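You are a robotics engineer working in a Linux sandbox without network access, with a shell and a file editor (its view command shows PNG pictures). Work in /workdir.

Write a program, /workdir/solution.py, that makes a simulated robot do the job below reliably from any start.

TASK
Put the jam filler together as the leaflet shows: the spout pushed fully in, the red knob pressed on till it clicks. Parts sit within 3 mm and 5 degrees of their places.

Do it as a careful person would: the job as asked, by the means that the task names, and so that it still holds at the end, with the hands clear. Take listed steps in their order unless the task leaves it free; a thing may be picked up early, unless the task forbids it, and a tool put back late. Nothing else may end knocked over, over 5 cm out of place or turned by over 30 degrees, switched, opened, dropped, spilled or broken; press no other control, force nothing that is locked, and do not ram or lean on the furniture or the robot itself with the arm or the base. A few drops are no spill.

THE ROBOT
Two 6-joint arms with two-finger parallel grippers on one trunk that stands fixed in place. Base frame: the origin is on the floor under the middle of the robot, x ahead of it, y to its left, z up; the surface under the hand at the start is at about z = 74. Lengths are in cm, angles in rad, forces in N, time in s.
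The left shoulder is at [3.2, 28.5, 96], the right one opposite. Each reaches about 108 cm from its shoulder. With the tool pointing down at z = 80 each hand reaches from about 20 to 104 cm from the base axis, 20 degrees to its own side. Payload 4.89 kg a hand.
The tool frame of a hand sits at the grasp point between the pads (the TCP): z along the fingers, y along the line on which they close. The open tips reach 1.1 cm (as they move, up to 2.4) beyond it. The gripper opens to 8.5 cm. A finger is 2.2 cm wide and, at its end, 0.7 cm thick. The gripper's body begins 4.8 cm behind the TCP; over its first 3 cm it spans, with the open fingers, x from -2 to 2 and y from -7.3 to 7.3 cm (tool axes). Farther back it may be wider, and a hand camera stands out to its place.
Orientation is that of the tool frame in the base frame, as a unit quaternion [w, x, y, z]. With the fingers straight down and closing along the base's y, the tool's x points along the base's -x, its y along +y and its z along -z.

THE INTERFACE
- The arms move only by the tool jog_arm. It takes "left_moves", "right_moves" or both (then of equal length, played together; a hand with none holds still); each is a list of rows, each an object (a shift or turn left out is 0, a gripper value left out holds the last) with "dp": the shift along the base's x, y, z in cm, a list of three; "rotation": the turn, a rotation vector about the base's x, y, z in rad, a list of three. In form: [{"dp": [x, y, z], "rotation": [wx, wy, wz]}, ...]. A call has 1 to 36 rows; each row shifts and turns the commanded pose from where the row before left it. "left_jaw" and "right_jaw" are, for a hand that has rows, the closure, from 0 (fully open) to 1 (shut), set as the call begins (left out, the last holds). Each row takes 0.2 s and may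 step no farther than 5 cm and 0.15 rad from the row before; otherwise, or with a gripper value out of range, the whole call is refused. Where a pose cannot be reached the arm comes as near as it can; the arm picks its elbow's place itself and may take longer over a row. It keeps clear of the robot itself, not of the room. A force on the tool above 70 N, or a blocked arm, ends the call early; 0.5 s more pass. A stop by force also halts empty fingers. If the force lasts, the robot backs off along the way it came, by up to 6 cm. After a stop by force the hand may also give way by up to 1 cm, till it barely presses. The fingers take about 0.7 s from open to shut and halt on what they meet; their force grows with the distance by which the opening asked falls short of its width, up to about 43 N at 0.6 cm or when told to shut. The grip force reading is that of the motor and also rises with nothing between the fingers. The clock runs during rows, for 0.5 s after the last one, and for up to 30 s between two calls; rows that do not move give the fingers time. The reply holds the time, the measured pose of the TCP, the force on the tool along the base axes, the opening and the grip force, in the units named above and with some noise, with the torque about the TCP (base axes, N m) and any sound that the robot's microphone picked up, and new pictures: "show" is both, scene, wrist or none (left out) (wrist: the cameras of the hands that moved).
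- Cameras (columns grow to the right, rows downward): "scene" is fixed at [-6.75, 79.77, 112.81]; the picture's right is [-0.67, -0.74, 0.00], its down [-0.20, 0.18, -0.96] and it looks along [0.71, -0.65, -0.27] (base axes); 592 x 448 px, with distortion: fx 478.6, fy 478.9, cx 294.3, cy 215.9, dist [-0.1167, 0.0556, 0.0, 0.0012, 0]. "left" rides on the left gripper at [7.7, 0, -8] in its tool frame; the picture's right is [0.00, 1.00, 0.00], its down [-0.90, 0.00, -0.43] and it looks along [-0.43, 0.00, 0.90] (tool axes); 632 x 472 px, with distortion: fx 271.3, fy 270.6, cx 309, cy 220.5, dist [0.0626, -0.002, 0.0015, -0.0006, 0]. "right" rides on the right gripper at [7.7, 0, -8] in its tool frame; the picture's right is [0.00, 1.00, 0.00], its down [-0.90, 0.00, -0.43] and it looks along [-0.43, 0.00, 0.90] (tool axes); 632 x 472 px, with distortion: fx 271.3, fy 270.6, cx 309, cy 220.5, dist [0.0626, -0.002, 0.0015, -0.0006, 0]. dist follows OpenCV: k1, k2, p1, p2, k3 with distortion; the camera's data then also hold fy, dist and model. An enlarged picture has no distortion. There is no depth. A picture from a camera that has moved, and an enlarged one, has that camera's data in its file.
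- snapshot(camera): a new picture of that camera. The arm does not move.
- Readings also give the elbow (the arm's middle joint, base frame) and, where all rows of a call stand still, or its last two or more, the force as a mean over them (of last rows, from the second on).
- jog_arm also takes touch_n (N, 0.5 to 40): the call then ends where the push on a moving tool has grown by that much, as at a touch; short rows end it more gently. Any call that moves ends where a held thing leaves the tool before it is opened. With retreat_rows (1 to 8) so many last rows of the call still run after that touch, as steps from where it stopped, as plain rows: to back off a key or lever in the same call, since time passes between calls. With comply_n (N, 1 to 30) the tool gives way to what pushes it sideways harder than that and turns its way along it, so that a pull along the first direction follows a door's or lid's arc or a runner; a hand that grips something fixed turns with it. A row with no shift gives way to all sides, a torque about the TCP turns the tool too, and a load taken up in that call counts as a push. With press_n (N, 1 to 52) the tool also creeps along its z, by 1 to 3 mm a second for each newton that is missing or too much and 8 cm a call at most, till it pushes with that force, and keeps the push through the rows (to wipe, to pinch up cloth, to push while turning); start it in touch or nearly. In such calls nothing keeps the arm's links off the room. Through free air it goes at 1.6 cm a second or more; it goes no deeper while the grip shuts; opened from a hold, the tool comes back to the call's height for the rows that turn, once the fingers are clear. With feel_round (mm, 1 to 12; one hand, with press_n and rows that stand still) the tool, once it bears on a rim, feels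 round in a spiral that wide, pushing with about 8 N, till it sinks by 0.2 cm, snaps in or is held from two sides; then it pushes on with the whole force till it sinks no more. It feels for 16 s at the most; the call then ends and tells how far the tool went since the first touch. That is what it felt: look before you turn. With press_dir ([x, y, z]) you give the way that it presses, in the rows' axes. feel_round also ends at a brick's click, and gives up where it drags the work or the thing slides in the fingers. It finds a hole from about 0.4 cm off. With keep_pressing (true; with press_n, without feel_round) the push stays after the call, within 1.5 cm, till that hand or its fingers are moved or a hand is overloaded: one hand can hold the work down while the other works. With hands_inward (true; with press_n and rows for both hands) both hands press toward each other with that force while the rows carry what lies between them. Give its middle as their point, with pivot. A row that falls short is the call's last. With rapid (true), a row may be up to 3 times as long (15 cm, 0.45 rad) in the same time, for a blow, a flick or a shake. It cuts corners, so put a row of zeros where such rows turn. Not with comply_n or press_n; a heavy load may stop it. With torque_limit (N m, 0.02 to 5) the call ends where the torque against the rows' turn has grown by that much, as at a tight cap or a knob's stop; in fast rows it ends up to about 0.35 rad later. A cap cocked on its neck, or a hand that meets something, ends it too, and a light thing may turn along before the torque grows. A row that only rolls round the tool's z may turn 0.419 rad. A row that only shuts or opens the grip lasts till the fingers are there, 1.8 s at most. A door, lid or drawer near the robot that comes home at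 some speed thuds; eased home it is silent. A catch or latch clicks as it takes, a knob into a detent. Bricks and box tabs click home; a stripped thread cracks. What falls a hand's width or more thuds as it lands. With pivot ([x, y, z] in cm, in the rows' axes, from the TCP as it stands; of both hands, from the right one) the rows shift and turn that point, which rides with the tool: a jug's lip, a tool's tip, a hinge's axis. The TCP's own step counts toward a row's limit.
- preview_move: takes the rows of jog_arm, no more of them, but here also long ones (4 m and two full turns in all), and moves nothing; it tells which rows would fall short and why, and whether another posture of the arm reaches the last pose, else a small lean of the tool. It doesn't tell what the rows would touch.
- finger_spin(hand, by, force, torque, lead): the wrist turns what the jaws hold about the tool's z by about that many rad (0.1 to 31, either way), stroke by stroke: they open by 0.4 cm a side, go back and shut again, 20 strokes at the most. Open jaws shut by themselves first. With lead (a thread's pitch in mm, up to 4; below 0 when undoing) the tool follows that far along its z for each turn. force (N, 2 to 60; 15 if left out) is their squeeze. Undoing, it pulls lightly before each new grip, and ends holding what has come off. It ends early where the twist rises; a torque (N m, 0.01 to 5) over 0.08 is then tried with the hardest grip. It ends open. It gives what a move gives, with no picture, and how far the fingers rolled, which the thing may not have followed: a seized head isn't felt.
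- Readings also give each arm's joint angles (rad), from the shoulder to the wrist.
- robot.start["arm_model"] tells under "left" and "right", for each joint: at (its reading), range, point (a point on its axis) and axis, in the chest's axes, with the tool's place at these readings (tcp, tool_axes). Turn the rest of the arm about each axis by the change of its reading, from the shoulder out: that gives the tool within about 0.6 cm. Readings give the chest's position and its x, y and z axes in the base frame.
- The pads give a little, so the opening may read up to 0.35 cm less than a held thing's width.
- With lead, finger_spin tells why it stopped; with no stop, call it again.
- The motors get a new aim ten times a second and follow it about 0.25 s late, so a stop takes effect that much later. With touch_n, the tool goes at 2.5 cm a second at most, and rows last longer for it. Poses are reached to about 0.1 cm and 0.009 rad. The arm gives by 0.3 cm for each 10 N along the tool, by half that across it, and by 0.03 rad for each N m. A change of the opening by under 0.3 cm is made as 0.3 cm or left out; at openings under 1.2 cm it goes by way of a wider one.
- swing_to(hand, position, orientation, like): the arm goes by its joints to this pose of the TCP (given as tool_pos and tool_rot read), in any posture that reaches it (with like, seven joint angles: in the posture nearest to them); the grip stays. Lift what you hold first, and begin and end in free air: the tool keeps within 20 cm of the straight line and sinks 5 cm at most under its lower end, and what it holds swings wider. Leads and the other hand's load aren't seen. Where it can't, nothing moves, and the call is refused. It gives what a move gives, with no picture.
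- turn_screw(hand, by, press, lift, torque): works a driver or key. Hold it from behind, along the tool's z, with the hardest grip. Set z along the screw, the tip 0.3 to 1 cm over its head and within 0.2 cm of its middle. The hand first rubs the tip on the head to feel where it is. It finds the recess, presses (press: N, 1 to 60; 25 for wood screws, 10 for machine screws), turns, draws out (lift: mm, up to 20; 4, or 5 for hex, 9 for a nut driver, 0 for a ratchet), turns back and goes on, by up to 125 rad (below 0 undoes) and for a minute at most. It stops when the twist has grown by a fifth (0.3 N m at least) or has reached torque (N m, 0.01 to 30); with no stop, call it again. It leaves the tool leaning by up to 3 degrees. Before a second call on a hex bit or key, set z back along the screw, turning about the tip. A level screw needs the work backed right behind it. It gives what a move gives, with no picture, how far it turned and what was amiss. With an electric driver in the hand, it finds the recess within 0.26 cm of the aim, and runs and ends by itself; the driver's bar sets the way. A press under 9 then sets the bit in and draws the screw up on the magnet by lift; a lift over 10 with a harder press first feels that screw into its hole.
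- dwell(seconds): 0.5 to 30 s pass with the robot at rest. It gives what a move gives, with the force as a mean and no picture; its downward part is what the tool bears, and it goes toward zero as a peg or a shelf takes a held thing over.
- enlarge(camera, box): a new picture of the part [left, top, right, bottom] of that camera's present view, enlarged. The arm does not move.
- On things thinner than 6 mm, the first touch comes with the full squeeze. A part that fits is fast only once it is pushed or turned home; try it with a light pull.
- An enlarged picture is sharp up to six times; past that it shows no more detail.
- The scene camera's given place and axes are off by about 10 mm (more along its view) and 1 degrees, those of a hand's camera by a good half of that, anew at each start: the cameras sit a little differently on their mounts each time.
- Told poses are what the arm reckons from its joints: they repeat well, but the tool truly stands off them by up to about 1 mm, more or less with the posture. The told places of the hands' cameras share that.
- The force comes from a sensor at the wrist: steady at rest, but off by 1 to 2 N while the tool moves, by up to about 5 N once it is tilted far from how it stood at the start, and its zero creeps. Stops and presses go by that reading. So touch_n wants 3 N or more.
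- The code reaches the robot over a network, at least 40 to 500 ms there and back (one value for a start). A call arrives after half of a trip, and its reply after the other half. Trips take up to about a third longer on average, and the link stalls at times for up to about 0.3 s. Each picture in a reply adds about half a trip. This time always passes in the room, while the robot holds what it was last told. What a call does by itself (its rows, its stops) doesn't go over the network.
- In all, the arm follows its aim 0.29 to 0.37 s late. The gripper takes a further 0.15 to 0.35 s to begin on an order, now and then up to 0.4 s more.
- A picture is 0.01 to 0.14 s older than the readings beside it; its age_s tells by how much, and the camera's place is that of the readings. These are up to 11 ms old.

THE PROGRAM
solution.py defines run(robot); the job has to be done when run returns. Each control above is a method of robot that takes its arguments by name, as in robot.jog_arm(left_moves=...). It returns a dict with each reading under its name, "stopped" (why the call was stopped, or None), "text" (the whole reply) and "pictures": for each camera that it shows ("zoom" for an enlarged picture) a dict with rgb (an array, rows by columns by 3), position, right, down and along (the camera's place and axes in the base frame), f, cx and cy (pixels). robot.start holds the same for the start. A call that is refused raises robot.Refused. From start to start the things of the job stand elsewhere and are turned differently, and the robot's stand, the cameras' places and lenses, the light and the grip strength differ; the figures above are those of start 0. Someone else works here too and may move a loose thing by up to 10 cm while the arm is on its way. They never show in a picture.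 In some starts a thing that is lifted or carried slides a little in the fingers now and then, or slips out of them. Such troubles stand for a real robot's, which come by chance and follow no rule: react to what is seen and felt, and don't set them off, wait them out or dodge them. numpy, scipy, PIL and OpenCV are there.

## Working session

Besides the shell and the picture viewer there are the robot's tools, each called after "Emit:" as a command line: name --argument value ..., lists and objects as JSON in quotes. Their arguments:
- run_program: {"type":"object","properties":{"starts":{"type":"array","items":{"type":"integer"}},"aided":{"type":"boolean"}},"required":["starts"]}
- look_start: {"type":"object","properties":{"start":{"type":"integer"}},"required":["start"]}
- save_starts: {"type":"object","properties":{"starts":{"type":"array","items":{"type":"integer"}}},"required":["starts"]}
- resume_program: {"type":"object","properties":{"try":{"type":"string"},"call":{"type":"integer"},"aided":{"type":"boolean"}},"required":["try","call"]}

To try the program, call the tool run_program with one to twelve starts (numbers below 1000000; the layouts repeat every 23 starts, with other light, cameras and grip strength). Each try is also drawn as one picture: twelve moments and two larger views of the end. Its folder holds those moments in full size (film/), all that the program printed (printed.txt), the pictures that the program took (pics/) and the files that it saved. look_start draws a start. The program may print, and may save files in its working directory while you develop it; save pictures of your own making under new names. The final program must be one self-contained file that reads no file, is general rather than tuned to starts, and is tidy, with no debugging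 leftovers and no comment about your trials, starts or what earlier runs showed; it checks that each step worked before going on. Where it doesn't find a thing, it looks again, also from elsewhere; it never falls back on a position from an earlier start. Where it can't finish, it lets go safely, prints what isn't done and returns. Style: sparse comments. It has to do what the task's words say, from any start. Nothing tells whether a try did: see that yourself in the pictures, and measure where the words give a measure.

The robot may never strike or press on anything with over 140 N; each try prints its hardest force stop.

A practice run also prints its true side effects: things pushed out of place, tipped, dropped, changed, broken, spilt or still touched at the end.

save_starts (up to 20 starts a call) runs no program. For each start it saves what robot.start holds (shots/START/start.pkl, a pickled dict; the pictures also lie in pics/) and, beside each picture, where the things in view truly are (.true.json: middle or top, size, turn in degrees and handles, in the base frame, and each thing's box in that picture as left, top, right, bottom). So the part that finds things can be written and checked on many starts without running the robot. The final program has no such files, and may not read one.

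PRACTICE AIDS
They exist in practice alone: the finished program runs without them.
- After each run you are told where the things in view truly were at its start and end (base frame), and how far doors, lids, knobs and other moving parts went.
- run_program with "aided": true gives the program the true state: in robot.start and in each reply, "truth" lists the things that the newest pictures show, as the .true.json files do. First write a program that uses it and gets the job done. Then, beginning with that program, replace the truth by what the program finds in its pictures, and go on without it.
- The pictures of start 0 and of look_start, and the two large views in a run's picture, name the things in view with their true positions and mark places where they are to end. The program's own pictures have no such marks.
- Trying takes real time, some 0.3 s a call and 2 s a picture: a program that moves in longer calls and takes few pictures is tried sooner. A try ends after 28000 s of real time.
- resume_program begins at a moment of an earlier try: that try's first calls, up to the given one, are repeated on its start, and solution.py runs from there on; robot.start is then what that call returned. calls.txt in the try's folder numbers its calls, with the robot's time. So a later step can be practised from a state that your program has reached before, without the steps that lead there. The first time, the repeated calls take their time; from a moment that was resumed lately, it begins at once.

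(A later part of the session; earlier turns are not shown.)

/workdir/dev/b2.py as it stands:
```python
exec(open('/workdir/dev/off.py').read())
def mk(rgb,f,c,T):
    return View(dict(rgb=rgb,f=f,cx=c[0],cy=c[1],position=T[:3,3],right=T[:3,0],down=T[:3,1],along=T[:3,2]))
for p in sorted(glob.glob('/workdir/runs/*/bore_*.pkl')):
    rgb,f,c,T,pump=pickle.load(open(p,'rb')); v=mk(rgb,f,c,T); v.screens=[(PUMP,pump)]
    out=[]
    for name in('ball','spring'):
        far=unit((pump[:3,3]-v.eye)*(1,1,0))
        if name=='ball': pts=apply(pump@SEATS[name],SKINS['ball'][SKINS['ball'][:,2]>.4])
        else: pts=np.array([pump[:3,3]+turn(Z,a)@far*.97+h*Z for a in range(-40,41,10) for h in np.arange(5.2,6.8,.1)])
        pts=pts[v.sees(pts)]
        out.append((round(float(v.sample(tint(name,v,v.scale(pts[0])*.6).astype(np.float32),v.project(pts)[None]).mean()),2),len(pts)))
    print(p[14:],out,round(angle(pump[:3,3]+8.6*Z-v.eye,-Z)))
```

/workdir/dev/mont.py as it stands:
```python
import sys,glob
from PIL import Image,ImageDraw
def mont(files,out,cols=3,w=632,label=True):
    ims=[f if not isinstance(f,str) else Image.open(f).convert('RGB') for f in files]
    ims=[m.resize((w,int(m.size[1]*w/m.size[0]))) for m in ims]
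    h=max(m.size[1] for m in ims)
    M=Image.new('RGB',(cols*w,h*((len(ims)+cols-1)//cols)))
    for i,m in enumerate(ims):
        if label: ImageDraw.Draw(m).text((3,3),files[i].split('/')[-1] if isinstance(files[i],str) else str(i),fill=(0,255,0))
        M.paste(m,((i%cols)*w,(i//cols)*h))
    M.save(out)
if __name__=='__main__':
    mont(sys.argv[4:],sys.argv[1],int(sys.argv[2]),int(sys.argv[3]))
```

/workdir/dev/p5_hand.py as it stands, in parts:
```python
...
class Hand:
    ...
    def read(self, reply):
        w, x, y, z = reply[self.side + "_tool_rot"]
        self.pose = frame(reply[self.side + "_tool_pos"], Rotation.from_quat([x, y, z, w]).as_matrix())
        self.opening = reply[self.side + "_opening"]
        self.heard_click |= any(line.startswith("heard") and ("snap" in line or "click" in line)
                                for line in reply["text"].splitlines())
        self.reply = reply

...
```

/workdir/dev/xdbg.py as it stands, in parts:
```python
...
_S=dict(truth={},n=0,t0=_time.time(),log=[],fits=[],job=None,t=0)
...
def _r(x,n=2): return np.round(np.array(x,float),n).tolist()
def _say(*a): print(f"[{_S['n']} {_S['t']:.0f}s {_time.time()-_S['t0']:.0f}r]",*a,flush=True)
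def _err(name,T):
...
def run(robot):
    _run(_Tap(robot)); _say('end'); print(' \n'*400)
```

Emit:
run_program --starts '[116,117,118,125,127,130,131,135]' --aided true

```text
start 116: the program ran to its end; ended at 641 s after 272 calls; force stops 0; side effects: none; picture: runs/021_start116/film.png
truly, at the start (base frame, cm): valve ball middle [74.0, 7.0, 77.0], turned -90.0 degrees; return spring middle [79.7, 10.2, 76.8], turned -28.0 degrees; plunger middle [89.0, 6.0, 81.5], turned -90.0 degrees; jam hopper middle [90.7, -25.8, 79.2], turned -117.0 degrees; hopper cover middle [74.5, -30.8, 76.6], turned -148.0 degrees; filling spout middle [72.5, -4.9, 77.2], turned 169.0 degrees; palm knob middle [87.5, 14.5, 76.7], turned 18.0 degrees
truly, at the end (base frame, cm): valve ball middle [86.1, -6.0, 78.8], turned -100.0 degrees; return spring middle [86.1, -6.0, 80.4], turned -23.0 degrees; plunger middle [86.1, -5.9, 88.3], turned -90.0 degrees; jam hopper middle [86.1, -6.0, 86.2], turned -152.0 degrees; hopper cover middle [86.1, -6.0, 90.9], turned 110.0 degrees; filling spout middle [78.9, -5.9, 79.7], turned 13.0 degrees; palm knob middle [86.1, -5.9, 95.0], turned -66.0 degrees
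'heard: snap']
[242 579s 1174r]    miss right [0.0, 0.01, 0.88] [0.003, -0.006, -0.002] 1 {'pace': 0.1, 'touch_n': 20, 'still': 2}
[243 580s 1178r]    miss right [-0.01, 0.05, -1.02] [-0.0, 0.002, -0.002] 1 {'pace': 1.0}
[243 580s 1178r] pressed True
[246 583s 1185r]   watch [(0.57, 127, [0.03, 0.08, 0.05]), (0.7, 140, [0.0, 0.0, -0.0])]
[246 583s 1186r] seated knob True [0.76, 0.8] [0.06, -0.03, 0.01] 0.6 err[0.07, -0.14, 0.05] tilt 1/0
[247 589s 1193r]    miss right [0.05, -0.12, 0.04] [0.003, 0.005, 0.001] 18 {'pace': 4.2, 'still': 1}
[250 593s 1201r] inspect spout True [0.47, 0.47] skew -0.09 [-13.4, 1.1, 2.0] [0.0, -1.0, -0.0] err[0.06, -0.08, 0.07] tilt 90/90 alt 0.0
[250 593s 1204r] plan spout:right w2.3 th60 sp2 p0.9 z[-0.0, 0.5, -0.9]
[257 610s 1226r] picked 0.54 moved [0.05, 0.05, 0.0] open 2.28 38.5
[260 614s 1237r]   watch [(0.56, 49, [0.0, 0.03, 0.01]), (0.68, 162, [0.0, 0.01, -0.01])]
[263 617s 1245r]   watch [(0.42, 45, [0.0, 0.01, 0.0]), (0.67, 162, [0.0, 0.01, -0.01])]
[264 620s 1249r] aligned spout [0.55, 0.35] dhold [0.05, -0.1, -0.14] 0.3 err[-0.02, -0.12, 0.09] tilt 90/90 off [-0.03, -0.03, 0.1] z [0.5, 0.0, -0.9]
[265 623s 1256r]    jog right F [1.8, 0.1, -1.3] open 2.28 stopped in row 11 (right hand): touch []
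[266 630s 1283r]    jog right F [2.2, 0.5, -1.0] open 2.28 stopped in row 3 (right hand): it sank and bears again, or is held from two sides []
[266 630s 1283r] pushed True release 0 at [0.05, 0.03, -0.06] F [2.2, 0.5, -1.0]
[271 636s 1296r]   watch [(0.56, 140, [0.03, 0.04, 0.03]), (0.68, 138, [0.05, 0.05, -0.02])]
[271 636s 1296r] seated spout True [0.41, 0.61] [-0.01, 0.01, -0.15] 2.9 err[-0.0, -0.21, 0.14] tilt 93/93
[272 641s 1301r] end

start 117: the program ran to its end; ended at 585 s after 237 calls; force stops 0; side effects: none; picture: runs/021_start117/film.png
truly, at the start (base frame, cm): valve ball middle [74.0, 7.0, 77.0], turned -90.0 degrees; return spring middle [76.4, 11.1, 76.8], turned -73.0 degrees; plunger middle [89.0, 6.0, 81.5], turned -90.0 degrees; jam hopper middle [98.8, -27.5, 77.7], turned -115.0 degrees; hopper cover middle [72.6, -32.3, 76.3], turned -140.0 degrees; filling spout middle [72.5, -4.9, 77.2], turned 175.0 degrees; palm knob middle [85.8, 18.8, 76.7], turned -8.0 degrees; leaflet middle [78.7, 45.1, 87.3], turned -85.0 degrees; filler pump middle [84.5, -6.0, 79.5], turned -90.0 degrees; filler board middle [81.5, -6.0, 75.7], turned -90.0 degrees
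truly, at the end (base frame, cm): valve ball middle [86.0, -6.0, 78.8], turned -95.0 degrees; return spring middle [86.1, -6.0, 80.4], turned -40.0 degrees; plunger middle [86.0, -6.0, 88.3], turned -90.0 degrees; jam hopper middle [86.0, -6.1, 86.2], turned -5.0 degrees; hopper cover middle [86.0, -6.1, 90.9], turned 121.0 degrees; filling spout middle [78.9, -6.0, 79.7], turned 75.0 degrees; palm knob middle [86.0, -6.0, 95.0], turned -70.0 degrees
120, [0.14, -0.0, 0.07]), (0.69, 122, [-0.0, -0.0, 0.01])]
[201 492s 966r] seated knob True [0.77, 0.85] [-0.08, 0.03, 0.15] 0.9 err[-0.11, 0.1, -0.07] tilt 1/0
[206 512s 991r]    jog right F [0.4, -1.0, 17.3] open 0.0  ['heard: snap']
[206 512s 991r]    miss right [0.04, -0.01, 0.94] [0.004, -0.004, 0.004] 1 {'pace': 0.1, 'touch_n': 20, 'still': 2}
[207 514s 994r]    miss right [-0.02, -0.01, -1.07] [-0.006, -0.001, -0.002] 1 {'pace': 1.0}
[207 514s 994r] pressed True
[210 516s 1000r]   watch [(0.65, 115, [-0.0, -0.09, -0.04]), (0.72, 122, [-0.01, -0.01, 0.01])]
[210 516s 1001r] seated knob True [0.88, 0.84] [-0.07, 0.06, 0.04] 0.5 err[-0.11, 0.03, -0.09] tilt 1/0
[215 528s 1017r] inspect spout True [0.47, 0.52] skew 0.01 [-13.4, 1.1, 2.0] [-0.0, -1.0, -0.0] err[0.01, 0.02, -0.05] tilt 90/90 alt 0.0
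[215 528s 1023r] plan spout:right w2.3 th60 sp2 p0.9 z[0.0, 0.5, -0.9]
[223 553s 1052r] picked 0.62 moved [-0.17, -0.16, -0.03] open 2.28 30.0
[226 558s 1064r]   watch [(0.54, 52, [-0.01, -0.02, -0.02]), (0.68, 175, [-0.02, -0.0, -0.02])]
[229 562s 1074r]   watch [(0.53, 48, [0.0, -0.0, 0.0]), (0.67, 174, [-0.02, -0.0, -0.02])]
[230 566s 1079r] aligned spout [0.5, 0.58] dhold [-0.16, 0.02, 0.02] 0.2 err[-0.1, -0.0, -0.07] tilt 90/90 off [0.04, 0.03, -0.0] z [0.5, 0.0, -0.9]
[231 571s 1092r]    jog right F [0.0, -1.5, 2.2] open 2.28 stopped in row 23 (right hand): touch []
[231 571s 1092r] pushed True release 0 at [0.03, 0.01, -0.03] F [0.0, -1.5, 2.2]
[236 579s 1104r]   watch [(0.62, 119, [-0.06, -0.05, -0.06]), (0.68, 146, [-0.01, -0.0, -0.01])]
[236 579s 1105r] seated spout True [0.49, 0.51] [-0.01, 0.02, -0.19] 3.3 err[-0.04, -0.01, -0.06] tilt 93/93
[237 585s 1111r] end

start 118: the program ran to its end; ended at 388 s after 119 calls; force stops 0; side effects: none; picture: runs/021_start118/film.png
truly, at the start (base frame, cm): valve ball middle [64.0, -3.0, 77.0], turned -90.0 degrees; return spring middle [87.1, 3.2, 75.0], turned 90.0 degrees; plunger middle [79.0, -4.0, 81.5], turned -90.0 degrees; jam hopper middle [83.0, -34.2, 79.2], turned 153.0 degrees; hopper cover middle [66.3, -39.1, 76.6], turned 38.0 degrees; filling spout middle [62.5, -14.9, 77.2], turned 173.0 degrees; palm knob middle [57.2, 2.9, 75.5], turned 144.0 degrees; leaflet middle [75.5, 35.0, 87.3], turned -83.0 degrees; filler pump middle [74.5, -16.0, 79.5], turned -90.0 degrees; filler board middle [71.5, -16.0, 75.7], turned -90.0 degrees
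truly, at the end (base frame, cm): valve ball middle [76.0, -16.0, 78.8], turned -100.0 degrees; return spring middle [87.1, 3.2, 75.0], turned 90.0 degrees; plunger middle [79.0, -4.0, 81.5], turned -90.0 degrees; jam hopper middle [83.0, -34.2, 79.2], turned 153.0 degrees; hopper cover middle [66.3, -39.1, 76.6], turned 38.0 degrees; filling spout middle [62.5, -14.9, 77.2], turned 174.0 degrees; palm knob middle [57.2, 2.9, 75.5], turned 144.0 degrees; leaflet middle [75.5, 35.0, 87.3], turned -83.0 degrees

[69 178s 410r] seated ball False err[-0.04, 0.03, -0.06] tilt 0/3
[70 184s 415r]    miss right [0.03, 0.12, 0.08] [-0.002, -0.004, -0.002] 14 {'pace': 4.2, 'still': 1}
[70 184s 415r] inspect ball False [] skew 0.0 [0.0, 0.0, 3.6] [0.0, 0.0, 1.0] err[-0.04, 0.03, -0.06] tilt 0/3 alt 0.0
[76 197s 433r]    miss left [-0.05, 0.05, 0.11] [-0.002, -0.002, 0.004] 13 {'pace': 4.2, 'still': 1}
[81 206s 542r] stock {'ball': ([-12.1, 13.0, 1.4], 0), 'plunger': ([2.9, 12.0, 6.3], 0), 'spout': ([-13.6, 1.1, 1.9], 91), 'cover': ([-9.8, -23.1, 1.3], 0), 'knob': ([-18.9, 18.9, 0.5], 3), 'hopper': ([6.9, -18.3, 3.9], 0), 'spring': ([11.5, 19.3, -0.5], 77)}
[86 247s 586r] inspect ball False [0.27, 0.22] skew 0.07 [-12.3, 13.0, 1.2] [0.0, 0.0, 1.0] err[-12.35, 13.04, -2.45] tilt 0/3 alt 0.0
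[97 272s 698r] stock {'ball': ([-12.0, 12.9, 1.3], 0), 'plunger': ([3.0, 11.9, 6.3], 0), 'spout': ([-13.6, 1.1, 1.9], 90), 'cover': ([-9.8, -23.2, 1.4], 1), 'knob': ([-18.9, 18.9, 0.4], 2), 'hopper': ([6.9, -18.3, 4.0], 1), 'spring': ([11.5, 19.2, -0.6], 94)}
[102 314s 746r] inspect ball False [0.24, 0.25] skew -0.08 [-12.1, 12.9, 1.0] [0.0, 0.0, 1.0] err[-12.18, 12.96, -2.63] tilt 0/3 alt 0.0
[113 340s 895r] stock {'ball': ([-12.1, 13.0, 1.3], 0), 'plunger': ([2.9, 12.0, 6.3], 0), 'spout': ([-13.6, 1.1, 2.0], 90), 'cover': ([-9.8, -23.1, 1.4], 1), 'knob': ([-18.9, 18.9, 0.4], 1), 'hopper': ([6.9, -18.3, 3.9], 0), 'spring': ([11.4, 19.2, -0.6], 90)}
[118 382s 940r] inspect ball False [0.27, 0.2] skew 0.1 [-12.3, 13.0, 1.3] [0.0, 0.0, 1.0] err[-12.32, 13.0, -2.34] tilt 0/3 alt 0.0
Stopped: the ball is nowhere to be seen. Not fitted: ball, spring, plunger, hopper, cover, knob, spout.
[119 388s 947r] end

start 125: the program ran to its end; ended at 817 s after 361 calls; force stops 0; side effects: none; picture: runs/021_start125/film.png
truly, at the start (base frame, cm): valve ball middle [64.0, 7.0, 77.0], turned -90.0 degrees; return spring middle [63.4, -14.8, 76.8], turned -53.0 degrees; plunger middle [79.0, 6.0, 81.5], turned -90.0 degrees; jam hopper middle [77.2, -20.4, 79.2], turned 179.0 degrees; hopper cover middle [63.3, -32.9, 76.4], turned -78.0 degrees; filling spout middle [62.5, -4.9, 77.2], turned 174.0 degrees; palm knob middle [85.7, 7.0, 75.5], turned -45.0 degrees; leaflet middle [68.1, 45.4, 87.3], turned -91.0 degrees; filler pump middle [74.5, -6.0, 79.5], turned -90.0 degrees; filler board middle [71.5, -6.0, 75.7], turned -90.0 degrees
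truly, at the end (base frame, cm): valve ball middle [75.9, -6.0, 78.8], turned -95.0 degrees; return spring middle [75.9, -6.0, 80.4], turned -34.0 degrees; plunger middle [76.0, -6.0, 88.3], turned -100.0 degrees; jam hopper middle [76.0, -6.0, 86.2], turned -171.0 degrees; hopper cover middle [76.1, -6.0, 90.9], turned -49.0 degrees; filling spout middle [61.0, -4.7, 76.3], turned -89.0 degrees; palm knob middle [76.0, -6.0, 95.0], turned -25.0 degrees; leaflet middle [68.1, 45.4, 87.3], turned -91.0 degrees
w 0.05 [-15.7, 1.8, 0.9] [1.0, 0.0, -0.05] err[-0.14, -0.85, -0.41] tilt 93/90 alt 0.0
[315 709s 1412r] plan spout:right w2.3 th-80 sp2 p1.5 z[-0.2, -0.0, -1.0]
the spout is not where it was
[322 722s 1432r]   watch [(0.64, 77, [-0.02, 0.06, 0.02]), (0.65, 138, [0.02, -0.02, 0.02])]
[322 722s 1433r] seated spout False [0.11, 0.15] [0.11, 0.01, -0.0] 3.6 err[8.6, -2.73, 3.39] tilt 94/90
[327 734s 1450r] inspect spout True [0.21, 0.16] skew 0.01 [-15.5, 1.8, 0.8] [1.0, 0.02, 0.02] err[0.09, -0.9, -0.55] tilt 89/90 alt 0.03
[327 734s 1452r] plan spout:right w2.3 th-80 sp2 p1.5 z[-0.2, -0.0, -1.0]
the spout is not where it was
[334 749s 1474r]   watch [(0.59, 94, [-0.05, 0.05, -0.0]), (0.64, 135, [0.02, -0.01, 0.02])]
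[334 749s 1475r] seated spout False [0.16, 0.13] [0.13, 0.02, 0.02] 1.6 err[8.62, -2.73, 3.41] tilt 91/90
[339 761s 1493r] inspect spout True [0.19, 0.18] skew -0.02 [-15.4, 1.8, 0.7] [1.0, 0.02, -0.0] err[0.14, -0.91, -0.58] tilt 90/90 alt 0.13
[339 761s 1496r] plan spout:right w2.3 th-80 sp2 p1.5 z[-0.2, -0.0, -1.0]
[342 775s 1511r]    miss right [-0.11, -0.1, -0.07] [-0.002, -0.002, 0.002] 11 {'pace': 4.2, 'still': 1}
the spout is not where it was
[346 778s 1519r]   watch [(0.61, 95, [-0.01, 0.04, 0.01]), (0.64, 161, [0.02, -0.01, 0.02])]
[346 778s 1519r] seated spout False [0.11, 0.14] [0.13, 0.08, 0.0] 3.4 err[8.62, -2.67, 3.4] tilt 93/90
[351 788s 1537r] inspect spout True [0.14, 0.18] skew -0.08 [-15.6, 1.7, 0.8] [1.0, 0.02, 0.01] err[0.04, -0.95, -0.54] tilt 90/90 alt 0.14
[351 788s 1539r] plan spout:right w2.3 th-80 sp2 p1.5 z[-0.2, -0.0, -1.0]
the fingers missed the spout
Stopped: the spout could not be fitted. Not fitted: spout.
[361 817s 1574r] end

start 127: the program ran to its end; ended at 735 s after 296 calls; force stops 0; side effects: none; picture: runs/021_start127/film.png
truly, at the start (base frame, cm): valve ball middle [69.0, -3.0, 77.0], turned -90.0 degrees; return spring middle [84.8, 9.8, 76.8], turned 114.0 degrees; plunger middle [84.0, -4.0, 81.5], turned -90.0 degrees; jam hopper middle [95.4, -33.8, 77.7], turned 102.0 degrees; hopper cover middle [66.4, -40.4, 76.4], turned 10.0 degrees; filling spout middle [67.5, -14.9, 77.2], turned 177.0 degrees; palm knob middle [79.9, 14.5, 75.7], turned -109.0 degrees; filler pump middle [79.5, -16.0, 79.5], turned -90.0 degrees; filler board middle [76.5, -16.0, 75.7], turned -90.0 degrees; leaflet middle [78.8, 36.8, 87.3], turned -86.0 degrees
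truly, at the end (base frame, cm): valve ball middle [80.9, -16.0, 78.8], turned -100.0 degrees; return spring middle [80.9, -16.0, 80.4], turned 91.0 degrees; jam hopper middle [81.0, -16.1, 86.2], turned -12.0 degrees; hopper cover middle [81.1, -16.0, 90.9], turned 31.0 degrees; filling spout middle [73.9, -16.0, 79.7], turned 72.0 degrees; palm knob middle [81.0, -16.0, 95.0], turned 56.0 degrees
ease 0.15 at [0.03, 0.01, 0.16] F [1.0, -0.1, 6.7]
[260 666s 1295r]    miss right [0.04, 0.01, -0.29] [-0.007, 0.006, -0.0] 1 {'pace': 1.0, 'touch_n': 8}
[263 670s 1302r]   watch [(0.67, 126, [-0.05, -0.02, -0.04]), (0.79, 123, [-0.01, -0.01, 0.0])]
[263 670s 1302r] seated knob True [0.86, 0.85] [-0.0, -0.01, 0.12] 1.3 err[0.04, 0.03, -0.09] tilt 1/0
[267 682s 1320r]    jog right F [0.6, -0.1, 2.4] open 0.0 stopped in row 17 (right hand): touch ['heard: snap']
[268 683s 1323r] pressed True
[271 685s 1329r]   watch [(0.65, 123, [-0.03, -0.01, -0.02]), (0.8, 123, [-0.0, -0.01, 0.01])]
[271 685s 1329r] seated knob True [0.89, 0.82] [0.04, 0.0, 0.0] 1.4 err[0.08, 0.04, -0.11] tilt 1/0
[275 692s 1341r] inspect spout True [0.5, 0.57] skew 0.01 [-13.5, 1.1, 2.0] [-0.0, -1.0, -0.01] err[-0.08, 0.01, -0.02] tilt 90/90 alt 0.0
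[275 692s 1343r] plan spout:right w2.3 th60 sp2 p0.9 z[0.0, 0.5, -0.9]
[282 706s 1362r] picked 0.55 moved [-0.04, 0.0, 0.0] open 2.28 23.6
[285 711s 1374r]   watch [(0.52, 45, [0.02, -0.03, 0.07]), (0.67, 143, [-0.0, -0.0, 0.0])]
[288 715s 1383r]   watch [(0.59, 39, [0.02, -0.04, 0.07]), (0.67, 142, [-0.0, -0.0, 0.0])]
[289 718s 1387r] aligned spout [0.5, 0.58] dhold [0.08, 0.04, 0.16] 1.6 err[0.08, -0.06, -0.01] tilt 90/90 off [-0.01, -0.03, 0.04] z [0.5, -0.0, -0.9]
[290 723s 1399r]    jog right F [0.7, 0.4, 0.4] open 2.28 stopped in row 22 (right hand): touch []
[290 723s 1399r] pushed True release 0 at [0.09, 0.03, 0.02] F [0.7, 0.4, 0.4]
[295 730s 1412r]   watch [(0.65, 91, [-0.01, -0.0, -0.01]), (0.7, 120, [-0.01, -0.0, -0.0])]
[295 730s 1413r] seated spout True [0.5, 0.7] [-0.04, 0.03, -0.18] 3.0 err[0.01, 0.07, -0.04] tilt 93/93
[296 735s 1418r] end

start 130: the program ran to its end; ended at 689 s after 250 calls; force stops 0; side effects: none; picture: runs/021_start130/film.png
truly, at the start (base frame, cm): valve ball middle [69.0, -3.0, 77.0], turned -90.0 degrees; return spring middle [83.2, 13.4, 75.2], turned -10.0 degrees; plunger middle [84.0, -4.0, 81.5], turned -90.0 degrees; jam hopper middle [83.6, -49.6, 77.7], turned 23.0 degrees; hopper cover middle [65.3, -37.4, 76.6], turned 74.0 degrees; filling spout middle [67.5, -14.9, 77.2], turned 172.0 degrees; palm knob middle [62.0, -23.0, 75.5], turned 135.0 degrees; filler pump middle [79.5, -16.0, 79.5], turned -90.0 degrees; filler board middle [76.5, -16.0, 75.7], turned -90.0 degrees; leaflet middle [82.0, 35.5, 87.3], turned -90.0 degrees
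truly, at the end (base frame, cm): valve ball middle [81.1, -15.8, 78.8], turned -100.0 degrees; return spring middle [81.0, -15.8, 80.4], turned -115.0 degrees; plunger middle [81.1, -15.8, 88.3], turned -100.0 degrees; jam hopper middle [81.1, -15.8, 86.2], turned -116.0 degrees; hopper cover middle [81.1, -15.8, 90.9], turned 94.0 degrees; filling spout middle [74.0, -15.8, 79.7], turned 72.0 degrees; palm knob middle [81.1, -15.8, 95.0], turned 146.0 degrees
-0.01, -0.64] [-0.0, 0.004, -0.0] 1 {'pace': 0.6, 'still': 1}
[221 624s 1291r]    jog right F [-1.9, -0.2, 27.5] open 0.0  ['heard: snap']
[221 624s 1291r]    miss right [0.03, 0.04, 1.3] [-0.001, -0.008, -0.0] 1 {'pace': 0.1, 'touch_n': 30, 'still': 2}
[222 626s 1296r]    miss right [-0.05, -0.07, -1.52] [-0.004, -0.0, -0.0] 1 {'pace': 1.0}
[222 626s 1296r] pressed True
[225 628s 1302r]   watch [(0.61, 121, [0.01, 0.26, 0.12]), (0.7, 114, [0.14, 0.11, -0.04])]
[225 628s 1303r] seated knob True [0.72, 0.86] [0.03, -0.08, 0.03] 1.1 err[-0.02, -0.26, -0.07] tilt 1/0
[229 636s 1316r] inspect spout True [0.53, 0.51] skew 0.03 [-13.5, 1.3, 2.1] [0.0, -1.0, -0.0] err[-0.03, -0.03, 0.03] tilt 90/90 alt 0.0
[229 636s 1318r] plan spout:right w2.3 th60 sp2 p0.9 z[-0.0, 0.5, -0.9]
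[236 656s 1342r] picked 0.58 moved [-0.03, -0.01, -0.02] open 2.28 31.9
[237 661s 1352r]    miss right [-0.07, -0.05, 0.11] [-0.005, 0.002, -0.003] 18 {'pace': 3.0, 'still': 1}
[239 661s 1357r]   watch [(0.48, 54, [0.02, 0.18, 0.07]), (0.68, 141, [0.12, 0.09, -0.05])]
[242 665s 1368r]   watch [(0.62, 47, [0.02, 0.15, 0.06]), (0.67, 141, [0.12, 0.09, -0.05])]
[243 669s 1372r] aligned spout [0.61, 0.63] dhold [0.08, -0.19, 0.05] 0.4 err[-0.03, -0.17, -0.09] tilt 90/90 off [0.02, 0.02, -0.04] z [0.5, 0.0, -0.9]
[244 675s 1384r]    jog right F [-1.8, 1.8, 0.4] open 2.28 stopped in row 22 (right hand): touch []
[244 675s 1384r] pushed True release 0 at [0.0, 0.02, -0.04] F [-1.8, 1.8, 0.4]
[249 683s 1401r]   watch [(0.75, 112, [-0.02, 0.15, 0.06]), (0.66, 124, [0.12, 0.1, -0.06])]
[249 683s 1401r] seated spout True [0.44, 0.53] [-0.02, -0.01, -0.19] 3.1 err[-0.08, -0.18, -0.04] tilt 93/93
[250 689s 1406r] end

start 131: the program ran to its end; ended at 350 s after 119 calls; force stops 0; side effects: none; picture: runs/021_start131/film.png
truly, at the start (base frame, cm): valve ball middle [64.0, 2.0, 77.0], turned -90.0 degrees; return spring middle [70.4, 9.8, 76.8], turned 46.0 degrees; plunger middle [79.0, 1.0, 81.5], turned -90.0 degrees; jam hopper middle [80.4, -27.7, 79.2], turned -169.0 degrees; hopper cover middle [61.9, -39.0, 76.2], turned 28.0 degrees; filling spout middle [62.5, -9.9, 77.2], turned 174.0 degrees; palm knob middle [89.1, 3.2, 75.7], turned 20.0 degrees; leaflet middle [76.4, 39.4, 87.3], turned -91.0 degrees; filler board middle [71.5, -11.0, 75.7], turned -90.0 degrees; filler pump middle [74.5, -11.0, 79.5], turned -90.0 degrees
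truly, at the end (base frame, cm): valve ball middle [76.0, -11.0, 78.8], turned 35.0 degrees; return spring middle [70.4, 9.8, 76.8], turned 46.0 degrees; plunger middle [79.0, 1.0, 81.5], turned -90.0 degrees; jam hopper middle [80.4, -27.7, 79.2], turned -169.0 degrees; hopper cover middle [61.9, -39.0, 76.2], turned 28.0 degrees; filling spout middle [62.6, -9.9, 77.2], turned 180.0 degrees; leaflet middle [76.4, 39.4, 87.3], turned -91.0 degrees
0, 0.0])]
[66 154s 346r] seated ball False err[0.02, 0.01, -0.03] tilt 0/101
the ball does not sit in its place
[69 157s 351r]   watch [(0.78, 283, [-0.04, -0.01, -0.01]), (0.0, 0, [0.0, 0.0, 0.0])]
[69 157s 351r] seated ball False err[0.02, 0.01, -0.03] tilt 0/101
[70 163s 357r] inspect ball False [] skew 0.0 [0.0, 0.0, 3.6] [0.0, 0.0, 1.0] err[0.02, 0.01, -0.03] tilt 0/101 alt 0.0
[81 183s 476r] stock {'ball': ([-12.0, 13.0, 1.3], 0), 'plunger': ([3.0, 12.0, 6.3], 0), 'spout': ([-13.5, 1.1, 1.9], 90), 'cover': ([-14.2, -28.0, 0.9], 9), 'knob': ([13.1, 14.1, 0.4], 4), 'hopper': ([4.4, -16.8, 4.0], 0), 'spring': ([-5.7, 20.7, 1.8], 3)}
[86 223s 516r] inspect ball False [0.24, 0.21] skew -0.03 [-12.2, 13.1, 1.3] [0.0, 0.0, 1.0] err[-12.14, 13.08, -2.34] tilt 0/101 alt 0.0
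[97 243s 615r] stock {'ball': ([-12.1, 13.0, 1.3], 0), 'plunger': ([3.0, 11.9, 6.3], 0), 'spout': ([-13.5, 1.1, 2.0], 90), 'cover': ([-14.2, -28.0, 1.0], 10), 'knob': ([13.1, 14.1, 0.4], 4), 'hopper': ([4.4, -16.8, 4.0], 0), 'spring': ([-5.6, 20.8, 1.6], 5)}
[102 284s 657r] inspect ball False [0.27, 0.34] skew -0.12 [-12.0, 13.0, 1.1] [0.0, 0.0, 1.0] err[-11.99, 13.0, -2.5] tilt 0/101 alt 0.0
[113 305s 772r] stock {'ball': ([-12.0, 13.1, 1.0], 0), 'plunger': ([3.1, 12.0, 6.2], 0), 'spout': ([-13.4, 1.1, 1.9], 90), 'cover': ([-14.2, -28.0, 1.0], 10), 'knob': ([13.3, 14.2, 0.3], 4), 'hopper': ([4.4, -16.8, 3.9], 0), 'spring': ([-5.7, 20.7, 1.8], 4)}
[118 345s 813r] inspect ball False [0.37, 0.3] skew 0.03 [-11.8, 13.1, 0.9] [0.0, 0.0, 1.0] err[-11.81, 13.11, -2.73] tilt 0/101 alt 0.0
Stopped: the ball is nowhere to be seen. Not fitted: ball, spring, plunger, hopper, cover, knob, spout.
[119 350s 819r] end

start 135: the program ran to its end; ended at 615 s after 264 calls; force stops 0; side effects: none; picture: runs/021_start135/film.png
truly, at the start (base frame, cm): valve ball middle [74.0, 7.0, 77.0], turned -90.0 degrees; return spring middle [70.3, 12.4, 76.8], turned -52.0 degrees; plunger middle [89.0, 6.0, 81.5], turned -90.0 degrees; jam hopper middle [98.2, -23.1, 78.4], turned 71.0 degrees; hopper cover middle [75.7, -31.8, 76.6], turned -103.0 degrees; filling spout middle [72.5, -4.9, 77.2], turned 172.0 degrees; palm knob middle [87.1, 17.8, 76.7], turned -161.0 degrees; filler board middle [81.5, -6.0, 75.7], turned -90.0 degrees; filler pump middle [84.5, -6.0, 79.5], turned -90.0 degrees
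truly, at the end (base frame, cm): valve ball middle [86.0, -6.0, 78.8], turned -100.0 degrees; return spring middle [86.0, -6.0, 80.4], turned -51.0 degrees; plunger middle [86.0, -6.0, 88.3], turned -90.0 degrees; jam hopper middle [86.0, -6.0, 86.2], turned 78.0 degrees; hopper cover middle [86.0, -6.0, 90.9], turned 147.0 degrees; filling spout middle [78.9, -6.0, 79.7], turned -33.0 degrees; palm knob middle [86.0, -6.0, 95.0], turned 136.0 degrees
[0.06, 0.07, 0.1] 1.1 err[-0.1, 0.11, -0.07] tilt 1/0
[233 546s 1063r]    jog right F [-0.5, 0.0, 17.1] open 0.0  ['heard: snap']
[233 546s 1063r]    miss right [-0.02, 0.0, 1.02] [0.001, -0.006, -0.002] 1 {'pace': 0.1, 'touch_n': 20, 'still': 2}
[234 548s 1066r]    miss right [0.05, -0.01, -1.14] [-0.001, 0.001, 0.008] 1 {'pace': 1.0}
[234 548s 1066r] pressed True
[237 550s 1072r]   watch [(0.71, 117, [0.05, -0.04, 0.01]), (0.77, 135, [-0.0, -0.01, 0.02])]
[237 550s 1073r] seated knob True [0.86, 0.82] [0.05, 0.07, -0.02] 1.6 err[-0.01, 0.11, -0.09] tilt 2/0
[242 561s 1091r] inspect spout True [0.67, 0.62] skew 0.02 [-13.6, 1.1, 2.0] [0.0, -1.0, -0.0] err[-0.19, 0.06, -0.04] tilt 90/90 alt 0.0
[242 561s 1096r] plan spout:right w2.3 th60 sp2 p0.9 z[-0.0, 0.5, -0.9]
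[250 585s 1126r] picked 0.59 moved [0.27, 0.02, -0.01] open 2.27 36.4
[251 590s 1133r]    miss right [-0.05, 0.07, 0.1] [0.003, -0.0, 0.002] 17 {'pace': 3.0, 'still': 1}
[253 590s 1136r]   watch [(0.54, 41, [-0.01, 0.02, -0.02]), (0.71, 169, [-0.0, -0.01, 0.01])]
[256 593s 1143r]   watch [(0.55, 34, [-0.0, 0.01, -0.01]), (0.71, 166, [-0.0, -0.0, 0.01])]
[257 596s 1147r] aligned spout [0.49, 0.43] dhold [0.04, 0.01, -0.05] 0.6 err[0.01, 0.17, -0.08] tilt 90/90 off [0.0, -0.05, 0.01] z [0.5, 0.0, -0.9]
[258 602s 1159r]    miss right [-0.25, -0.0, -0.06] [-0.001, 0.003, -0.0] 2 {'pace': 0.15, 'touch_n': 6, 'still': 3}
[258 602s 1159r] pushed True release 0 at [0.1, -0.0, -0.07] F [-3.9, -0.7, -2.5]
[263 609s 1172r]   watch [(0.66, 93, [0.08, -0.04, 0.02]), (0.7, 134, [-0.0, -0.0, 0.0])]
[263 609s 1173r] seated spout True [0.46, 0.6] [-0.01, -0.02, -0.16] 2.7 err[-0.07, 0.01, 0.02] tilt 93/93
[264 615s 1179r] end
```

```bash
cd /workdir; python3 - <<'E'
s=open('dev/xdbg.py').read()
s=s.replace('''def _say(*a): print(f"[{_S['n']} {_S['t']:.0f}s {_time.time()-_S['t0']:.0f}r]",*a,flush=True)''','''_print=print
def _say(*a):
    with open('dbg.txt','a') as f: _print(f"[{_S['n']} {_S['t']:.0f}s]",*a,file=f)
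def print(*a): _print(*a); _say('!!',*a)''')
s=s.replace("; print(' \\n'*400)","")
open('dev/xdbg.py','w').write(s)
E
python3 dev/b2.py; python3 dev/mont.py /tmp/a.png 4 400 runs/021_start*/o*_seated_ball.jpg; grep -v "watch\|miss" runs/021_start125/printed.txt | cut -c1-200 | sed -n '3,200p' | grep -n "" | sed -n '28,75p'
```

```text
019_start0/bore_ball_66.pkl [(0.6, 37), (0.0, 144)] 7
019_start0/bore_spring_171.pkl [(0.91, 37), (1.0, 144)] 7
021_start116/bore_ball_66.pkl [(0.98, 37), (0.0, 144)] 10
021_start116/bore_spring_92.pkl [(0.87, 37), (1.0, 144)] 10
021_start117/bore_ball_66.pkl [(0.95, 37), (0.0, 144)] 10
021_start117/bore_spring_92.pkl [(0.8, 37), (1.0, 144)] 9
021_start118/bore_ball_66.pkl [(0.0, 37), (0.02, 144)] 10
021_start118/bore_ball_69.pkl [(0.0, 37), (0.0, 144)] 10
021_start125/bore_ball_66.pkl [(0.58, 37), (0.0, 144)] 9
021_start125/bore_spring_117.pkl [(0.9, 37), (0.98, 144)] 10
021_start125/bore_spring_76.pkl [(0.55, 37), (0.0, 144)] 10
021_start127/bore_ball_66.pkl [(0.9, 37), (0.0, 144)] 10
021_start127/bore_spring_92.pkl [(0.9, 37), (0.94, 144)] 10
021_start130/bore_ball_66.pkl [(0.21, 37), (0.04, 144)] 10
021_start130/bore_ball_69.pkl [(0.27, 37), (0.02, 144)] 10
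021_start130/bore_spring_108.pkl [(0.89, 37), (1.0, 144)] 10
021_start131/bore_ball_66.pkl [(0.0, 37), (0.0, 144)] 10
021_start131/bore_ball_69.pkl [(0.0, 37), (0.01, 144)] 10
021_start135/bore_ball_68.pkl [(0.94, 37), (0.0, 144)] 10
021_start135/bore_spring_94.pkl [(0.84, 37), (1.0, 144)] 10
28:[160 372s 792r] aligned hopper [0.67, 0.19] dhold [-0.13, -0.02, 0.03] 1.1 err[0.0, -0.01, 0.06] tilt 0/0 off [0.04, 0.07, -0.02] z [0.6, 0.2, -0.8]
29:[167 388s 837r] aligned hopper [0.73, 0.17] dhold [-0.03, -0.04, -0.03] 0.3 err[0.07, 0.07, 0.03] tilt 0/0 off [0.0, -0.03, -0.01] z [0.6, 0.2, -0.8]
30:[168 393s 848r] pushed True release 0 at [0.01, -0.0, 0.1] F [0.8, -0.9, 3.3]
31:[173 401s 864r] seated hopper True [0.78, 0.69] [0.07, -0.03, 0.03] 0.4 err[0.08, -0.0, -0.03] tilt 0/0
32:[177 409s 879r] inspect cover True [0.84, 0.74] skew -0.01 [-12.8, -26.9, 1.3] [0.0, -0.24, 0.97] err[-0.13, 0.04, 0.05] tilt 14/14 alt 0.0
33:[177 409s 879r] plan cover:right w2.6 th0 sp2 p0.0 z[-0.0, 0.2, -1.0]
34:[184 423s 899r] picked 0.8 moved [0.05, -0.0, 0.0] open 2.55 42.9
35:[191 436s 930r] aligned cover [0.71, 0.6] dhold [0.05, 0.02, 0.06] 0.7 err[-0.07, 0.08, -0.05] tilt 0/1 off [-0.03, -0.07, 0.0] z [-0.0, 0.0, -1.0]
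36:[193 447s 952r]    jog right F [0.6, -0.1, 1.0] open 2.55 stopped in row 21 (right hand): touch []
37:[193 447s 952r] pushed True release 0 at [0.06, 0.04, 0.08] F [0.6, -0.1, 1.0]
38:[198 453s 964r] seated cover True [0.76, 0.77] [0.07, 0.01, 0.06] 0.5 err[-0.01, 0.04, -0.01] tilt 0/0
39:[204 476s 1001r] inspect knob True [0.5, 0.42] skew -0.06 [9.9, 13.1, 0.2] [0.04, -0.02, 1.0] err[0.21, 0.1, -0.15] tilt 2/0 alt 0.24
40:[204 476s 1002r] plan knob:right w3.6 th-10 sp2 p0.1 z[0.1, 0.0, -1.0]
41:[212 501s 1034r] picked 0.3 moved [-0.07, -0.07, -0.01] open 3.43 42.0
42:[219 514s 1067r] aligned knob [0.57, 0.44] dhold [0.01, -0.03, -0.13] 4.0 err[-0.03, 0.07, -0.05] tilt 1/2 off [0.01, 0.01, -0.01] z [0.1, 0.1, -1.0]
43:[220 519s 1077r] pushed True release 0.15 at [0.09, 0.03, 0.19] F [0.9, -0.6, 4.8]
44:[225 525s 1089r] seated knob True [0.9, 0.79] [0.03, 0.02, 0.19] 0.4 err[0.05, 0.04, -0.02] tilt 0/0
45:[229 538s 1111r]    jog right F [-0.5, -1.1, 18.3] open 0.0  ['heard: snap']
46:[230 540s 1115r] pressed True
47:[233 542s 1122r] seated knob True [0.89, 0.77] [0.02, 0.01, 0.07] 0.4 err[0.04, 0.03, -0.04] tilt 0/0
48:[238 553s 1141r] inspect spout True [0.57, 0.5] skew -0.03 [-13.3, 1.1, 2.1] [-0.0, -1.0, 0.0] err[0.08, 0.04, 0.0] tilt 90/90 alt 0.0
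49:[238 553s 1149r] plan spout:right w2.3 th60 sp2 p0.9 z[0.0, 0.5, -0.9]
50:[246 579s 1181r] picked 0.6 moved [-0.28, -0.12, -0.02] open 2.29 42.9
51:the pump is not where it was
52:no way to set the spout down
53:no way to set the spout down
54:no way to set the spout down
55:[253 595s 1210r]    jog right F [1.2, -0.9, 0.3] open 2.29 stopped in row 15 (right hand): touch []
56:[267 620s 1253r] stock {'spout': ([-17.2, 0.1, 0.2], 91)}
57:[270 633s 1271r] seated spout False [0.11, 0.14] [0.12, 0.02, -0.02] 4.2 err[10.32, -0.13, 3.48] tilt 94/90
58:[274 639s 1282r] inspect spout True [0.27, 0.28] skew 0.06 [-16.9, -0.3, 0.5] [-1.0, 0.0, -0.03] err[0.43, -0.41, -0.73] tilt 92/90 alt 0.0
59:[274 639s 1284r] plan spout:right w2.3 th90 sp2 p1.7 z[0.0, -0.0, -1.0]
60:[281 655s 1305r] picked 0.24 moved [-0.09, 0.4, 0.01] open 2.24 43.2
61:[291 668s 1336r] aligned spout [0.5, 0.51] dhold [0.51, 0.05, -0.65] 1.9 err[-0.17, 0.04, 0.11] tilt 90/90 off [0.04, -0.02, 0.01] z [0.0, 0.9, -0.5]
62:the spout has slid too far in the fingers
63:no way to set the spout down
64:no way to set the spout down
65:no way to set the spout down
66:[295 676s 1352r]    jog right F [3.2, -1.9, 0.0] open 2.24 stopped in row 4 (right hand): touch []
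67:[300 682s 1366r] seated spout False [0.12, 0.15] [0.17, 0.06, -0.07] 4.6 err[8.67, -2.69, 3.32] tilt 94/90
68:[304 688s 1377r] inspect spout True [0.18, 0.18] skew 0.01 [-16.0, 1.9, 1.2] [1.0, 0.01, -0.0] err[-0.41, -0.78, -0.1] tilt 90/90 alt 0.05
69:[304 688s 1379r] plan spout:right w2.3 th-80 sp2 p1.1 z[-0.2, -0.0, -1.0]
70:the spout is not where it was
71:[310 699s 1396r] seated spout False [0.12, 0.14] [0.13, 0.07, -0.03] 4.8 err[8.62, -2.68, 3.36] tilt 94/90
72:[315 709s 1410r] inspect spout True [0.21, 0.16] skew 0.05 [-15.7, 1.8, 0.9] [1.0, 0.0, -0.05] err[-0.14, -0.85, -0.41] tilt 93/90 alt 0.0
73:[315 709s 1412r] plan spout:right w2.3 th-80 sp2 p1.5 z[-0.2, -0.0, -1.0]
74:the spout is not where it was
75:[322 722s 1433r] seated spout False [0.11, 0.15] [0.11, 0.01, -0.0] 3.6 err[8.6, -2.73, 3.39] tilt 94/90
```

View /tmp/a.png

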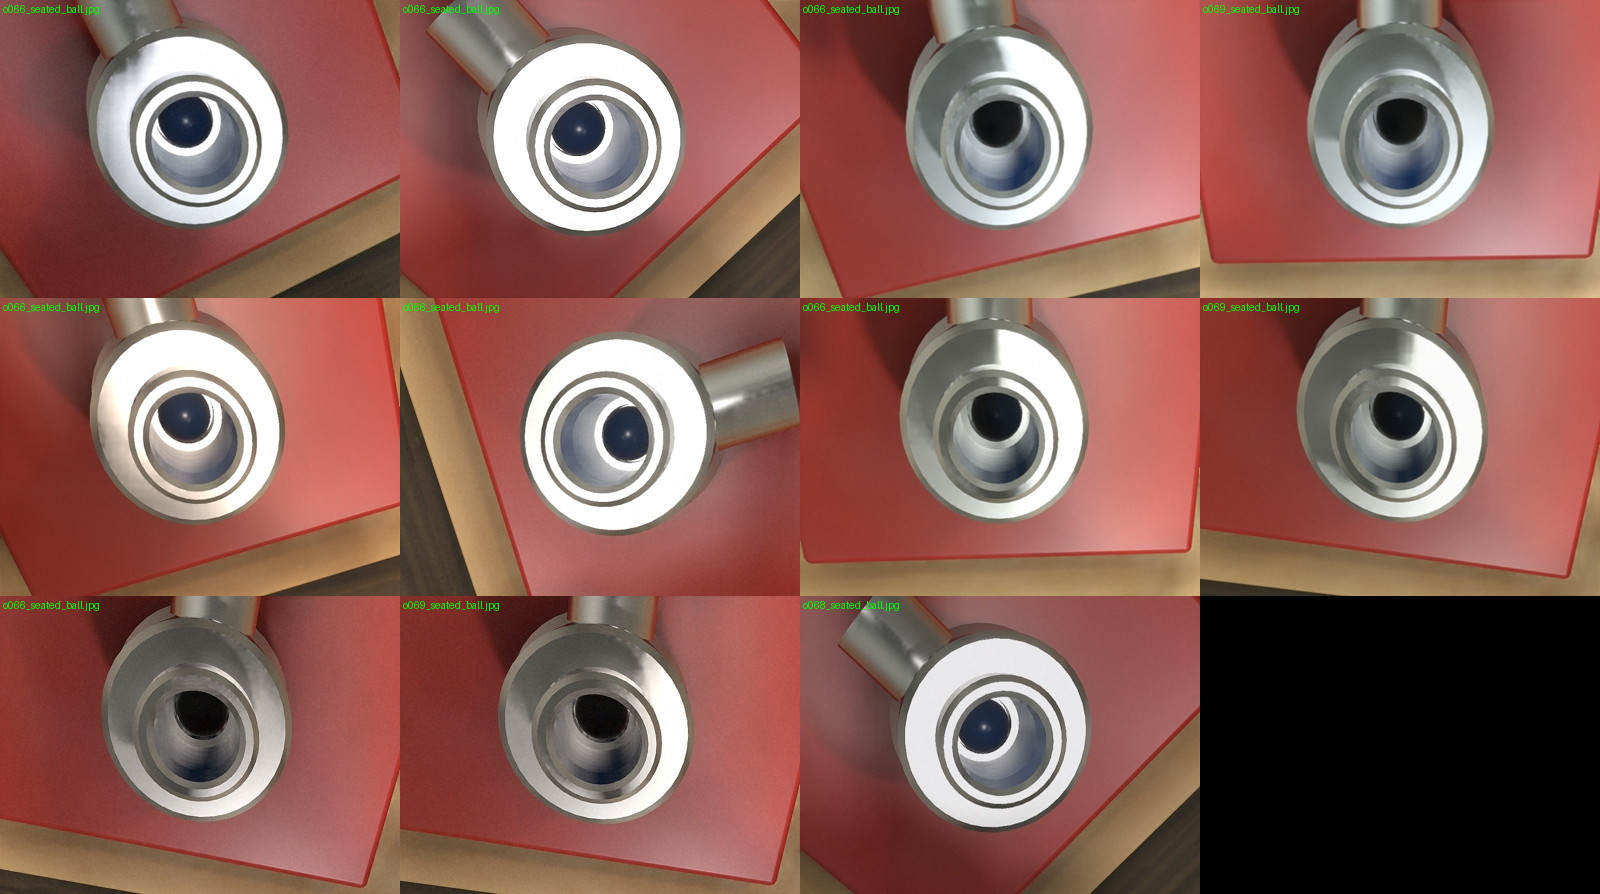

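```bash
cd /workdir; python3 dev/mont.py /tmp/a.png 4 400 runs/021_start1{16,17,18,25,27,30,31,35}/pics/005_zoom.png; grep -v "miss" runs/021_start125/printed.txt | cut -c1-200 | sed -n '11,42p'; grep -B3 -A3 "pump is not" runs/021_start125/printed.txt
```

```text
[66 146s 367r] seated ball True err[0.02, 0.12, -0.06] tilt 0/2
[70 153s 380r] inspect spring True [0.28, 0.22] skew 0.03 [-12.7, -8.8, 1.5] [0.01, 0.03, 1.0] err[-0.1, -0.0, -0.13] tilt 2/0 alt 0.09
[70 153s 381r] plan spring:right w2.1 th0 sp2 p0.0 z[-0.0, -0.0, -1.0]
the spring is not where it was
[76 165s 398r]   watch [(0.81, 293, [-0.01, -0.08, -0.0]), (0.69, 416, [0.01, -0.01, 0.01])]
[76 165s 398r] seated spring False err[12.72, 17.42, 3.54] tilt 0/0
[80 173s 410r] inspect spring False [0.02, 0.01] skew 0.03 [-12.8, -8.7, 1.5] [-0.06, 0.03, 1.0] err[-0.06, 8.69, -0.2] tilt 4/0 alt 0.0
[92 195s 480r] stock {'plunger': ([2.9, 12.0, 6.3], 0), 'spout': ([-13.6, 1.1, 1.9], 90), 'cover': ([-12.7, -26.9, 1.3], 13), 'knob': ([9.6, 13.0, 0.4], 3), 'hopper': ([1.2, -14.4, 4.0], 0), 'spring':
[96 220s 521r] inspect spring True [0.12, 0.38] skew -0.05 [-12.8, -17.3, 1.3] [0.01, 0.01, 1.0] err[-0.05, 0.13, -0.32] tilt 1/0 alt 0.1
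[96 220s 522r] plan spring:left w2.1 th0 sp2 p0.0 z[-0.0, -0.0, -1.0]
[104 244s 549r] picked 0.19 moved [0.28, -0.12, 0.01] open 2.05 42.7
[107 248s 560r]   watch [(0.7, 297, [0.02, 0.05, -0.01]), (0.63, 416, [0.01, -0.0, 0.01])]
[110 254s 573r]   watch [(0.71, 261, [0.03, 0.04, 0.0]), (0.6, 409, [0.01, -0.0, 0.01])]
[111 258s 582r] aligned spring [0.26, 0.12] dhold [0.01, 0.01, 0.05] 2.7 err[0.18, -0.07, -0.49] tilt 1/2 off [0.05, -0.01, -0.04] z [0.0, -0.0, -1.0]
[112 263s 591r] pushed True release 3.7 at [0.11, -0.03, 3.74] F [3.0, -2.1, 1.6]
[117 271s 604r]   watch [(0.75, 290, [0.08, -0.01, 0.01]), (0.65, 416, [0.01, -0.0, 0.01])]
[117 271s 604r] seated spring True err[0.12, 0.02, -0.06] tilt 0/0
[121 278s 617r] inspect plunger True [0.78, 0.73] skew -0.08 [3.1, 12.0, 6.3] [0.0, -0.0, 1.0] err[0.08, 0.0, -0.06] tilt 0/0 alt 0.0
[121 278s 618r] plan plunger:left w1.2 th0 sp2 p0.0 z[-0.0, 0.0, -1.0]
[128 294s 640r] picked 0.7 moved [-0.07, 0.04, -0.01] open 1.21 42.9
[131 297s 650r]   watch [(0.67, 336, [-0.0, 0.04, -0.01]), (0.63, 416, [0.01, -0.0, 0.02])]
[134 300s 661r]   watch [(0.65, 330, [0.03, 0.05, -0.0]), (0.62, 384, [0.01, -0.0, 0.01])]
[135 304s 667r] aligned plunger [0.45, 0.58] dhold [-0.07, 0.01, -0.07] 0.6 err[-0.0, 0.05, -0.11] tilt 1/1 off [0.0, 0.04, -0.02] z [-0.0, -0.0, -1.0]
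[136 309s 677r] pushed True release 0 at [0.06, 0.02, -0.01] F [-0.3, -0.2, 4.4]
[141 319s 695r]   watch [(0.65, 360, [0.09, -0.03, 0.03]), (0.65, 396, [0.01, -0.01, 0.01])]
[141 319s 696r] seated plunger True [0.67, 0.65] [0.02, -0.01, -0.02] 0.2 err[0.03, 0.01, -0.08] tilt 0/0
[146 337s 723r] inspect hopper True [0.5, 0.67] skew 0.12 [1.1, -14.4, 4.1] [0.0, 0.0, 1.0] err[-0.11, -0.02, 0.06] tilt 0/0 alt 0.0
[146 337s 729r] plan hopper:right w0.4 th-40 sp2 p0.6 z[0.6, 0.1, -0.8]
[153 359s 757r] picked 0.46 moved [0.03, 0.06, -0.06] open 0.48 40.4
[156 363s 769r]   watch [(0.42, 20, [-0.1, 0.08, -0.11]), (0.55, 166, [0.01, 0.0, 0.02])]
[159 368s 782r]   watch [(0.51, 51, [-0.05, -0.02, -0.06]), (0.56, 165, [0.01, 0.0, 0.02])]
[160 372s 792r] aligned hopper [0.67, 0.19] dhold [-0.13, -0.02, 0.03] 1.1 err[0.0, -0.01, 0.06] tilt 0/0 off [0.04, 0.07, -0.02] z [0.6, 0.2, -0.8]
[238 553s 1141r] inspect spout True [0.57, 0.5] skew -0.03 [-13.3, 1.1, 2.1] [-0.0, -1.0, 0.0] err[0.08, 0.04, 0.0] tilt 90/90 alt 0.0
[238 553s 1149r] plan spout:right w2.3 th60 sp2 p0.9 z[0.0, 0.5, -0.9]
[246 579s 1181r] picked 0.6 moved [-0.28, -0.12, -0.02] open 2.29 42.9
the pump is not where it was
no way to set the spout down
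no way to set the spout down
no way to set the spout downTraceback (most recent call last):
  File "/workdir/dev/mont.py", line 13, in <module>
    mont(sys.argv[4:],sys.argv[1],int(sys.argv[2]),int(sys.argv[3]))
    ~~~~^^^^^^^^^^^^^^^^^^^^^^^^^^^^^^^^^^^^^^^^^^^^^^^^^^^^^^^^^^^^
  File "/workdir/dev/mont.py", line 4, in mont
    ims=[f if not isinstance(f,str) else Image.open(f).convert('RGB') for f in files]
                                         ~~~~~~~~~~^^^
    fp = builtins.open(filename, "rb")
FileNotFoundError: [Errno 2] No such file or directory: 'runs/021_start116/pics/005_zoom.png'
```

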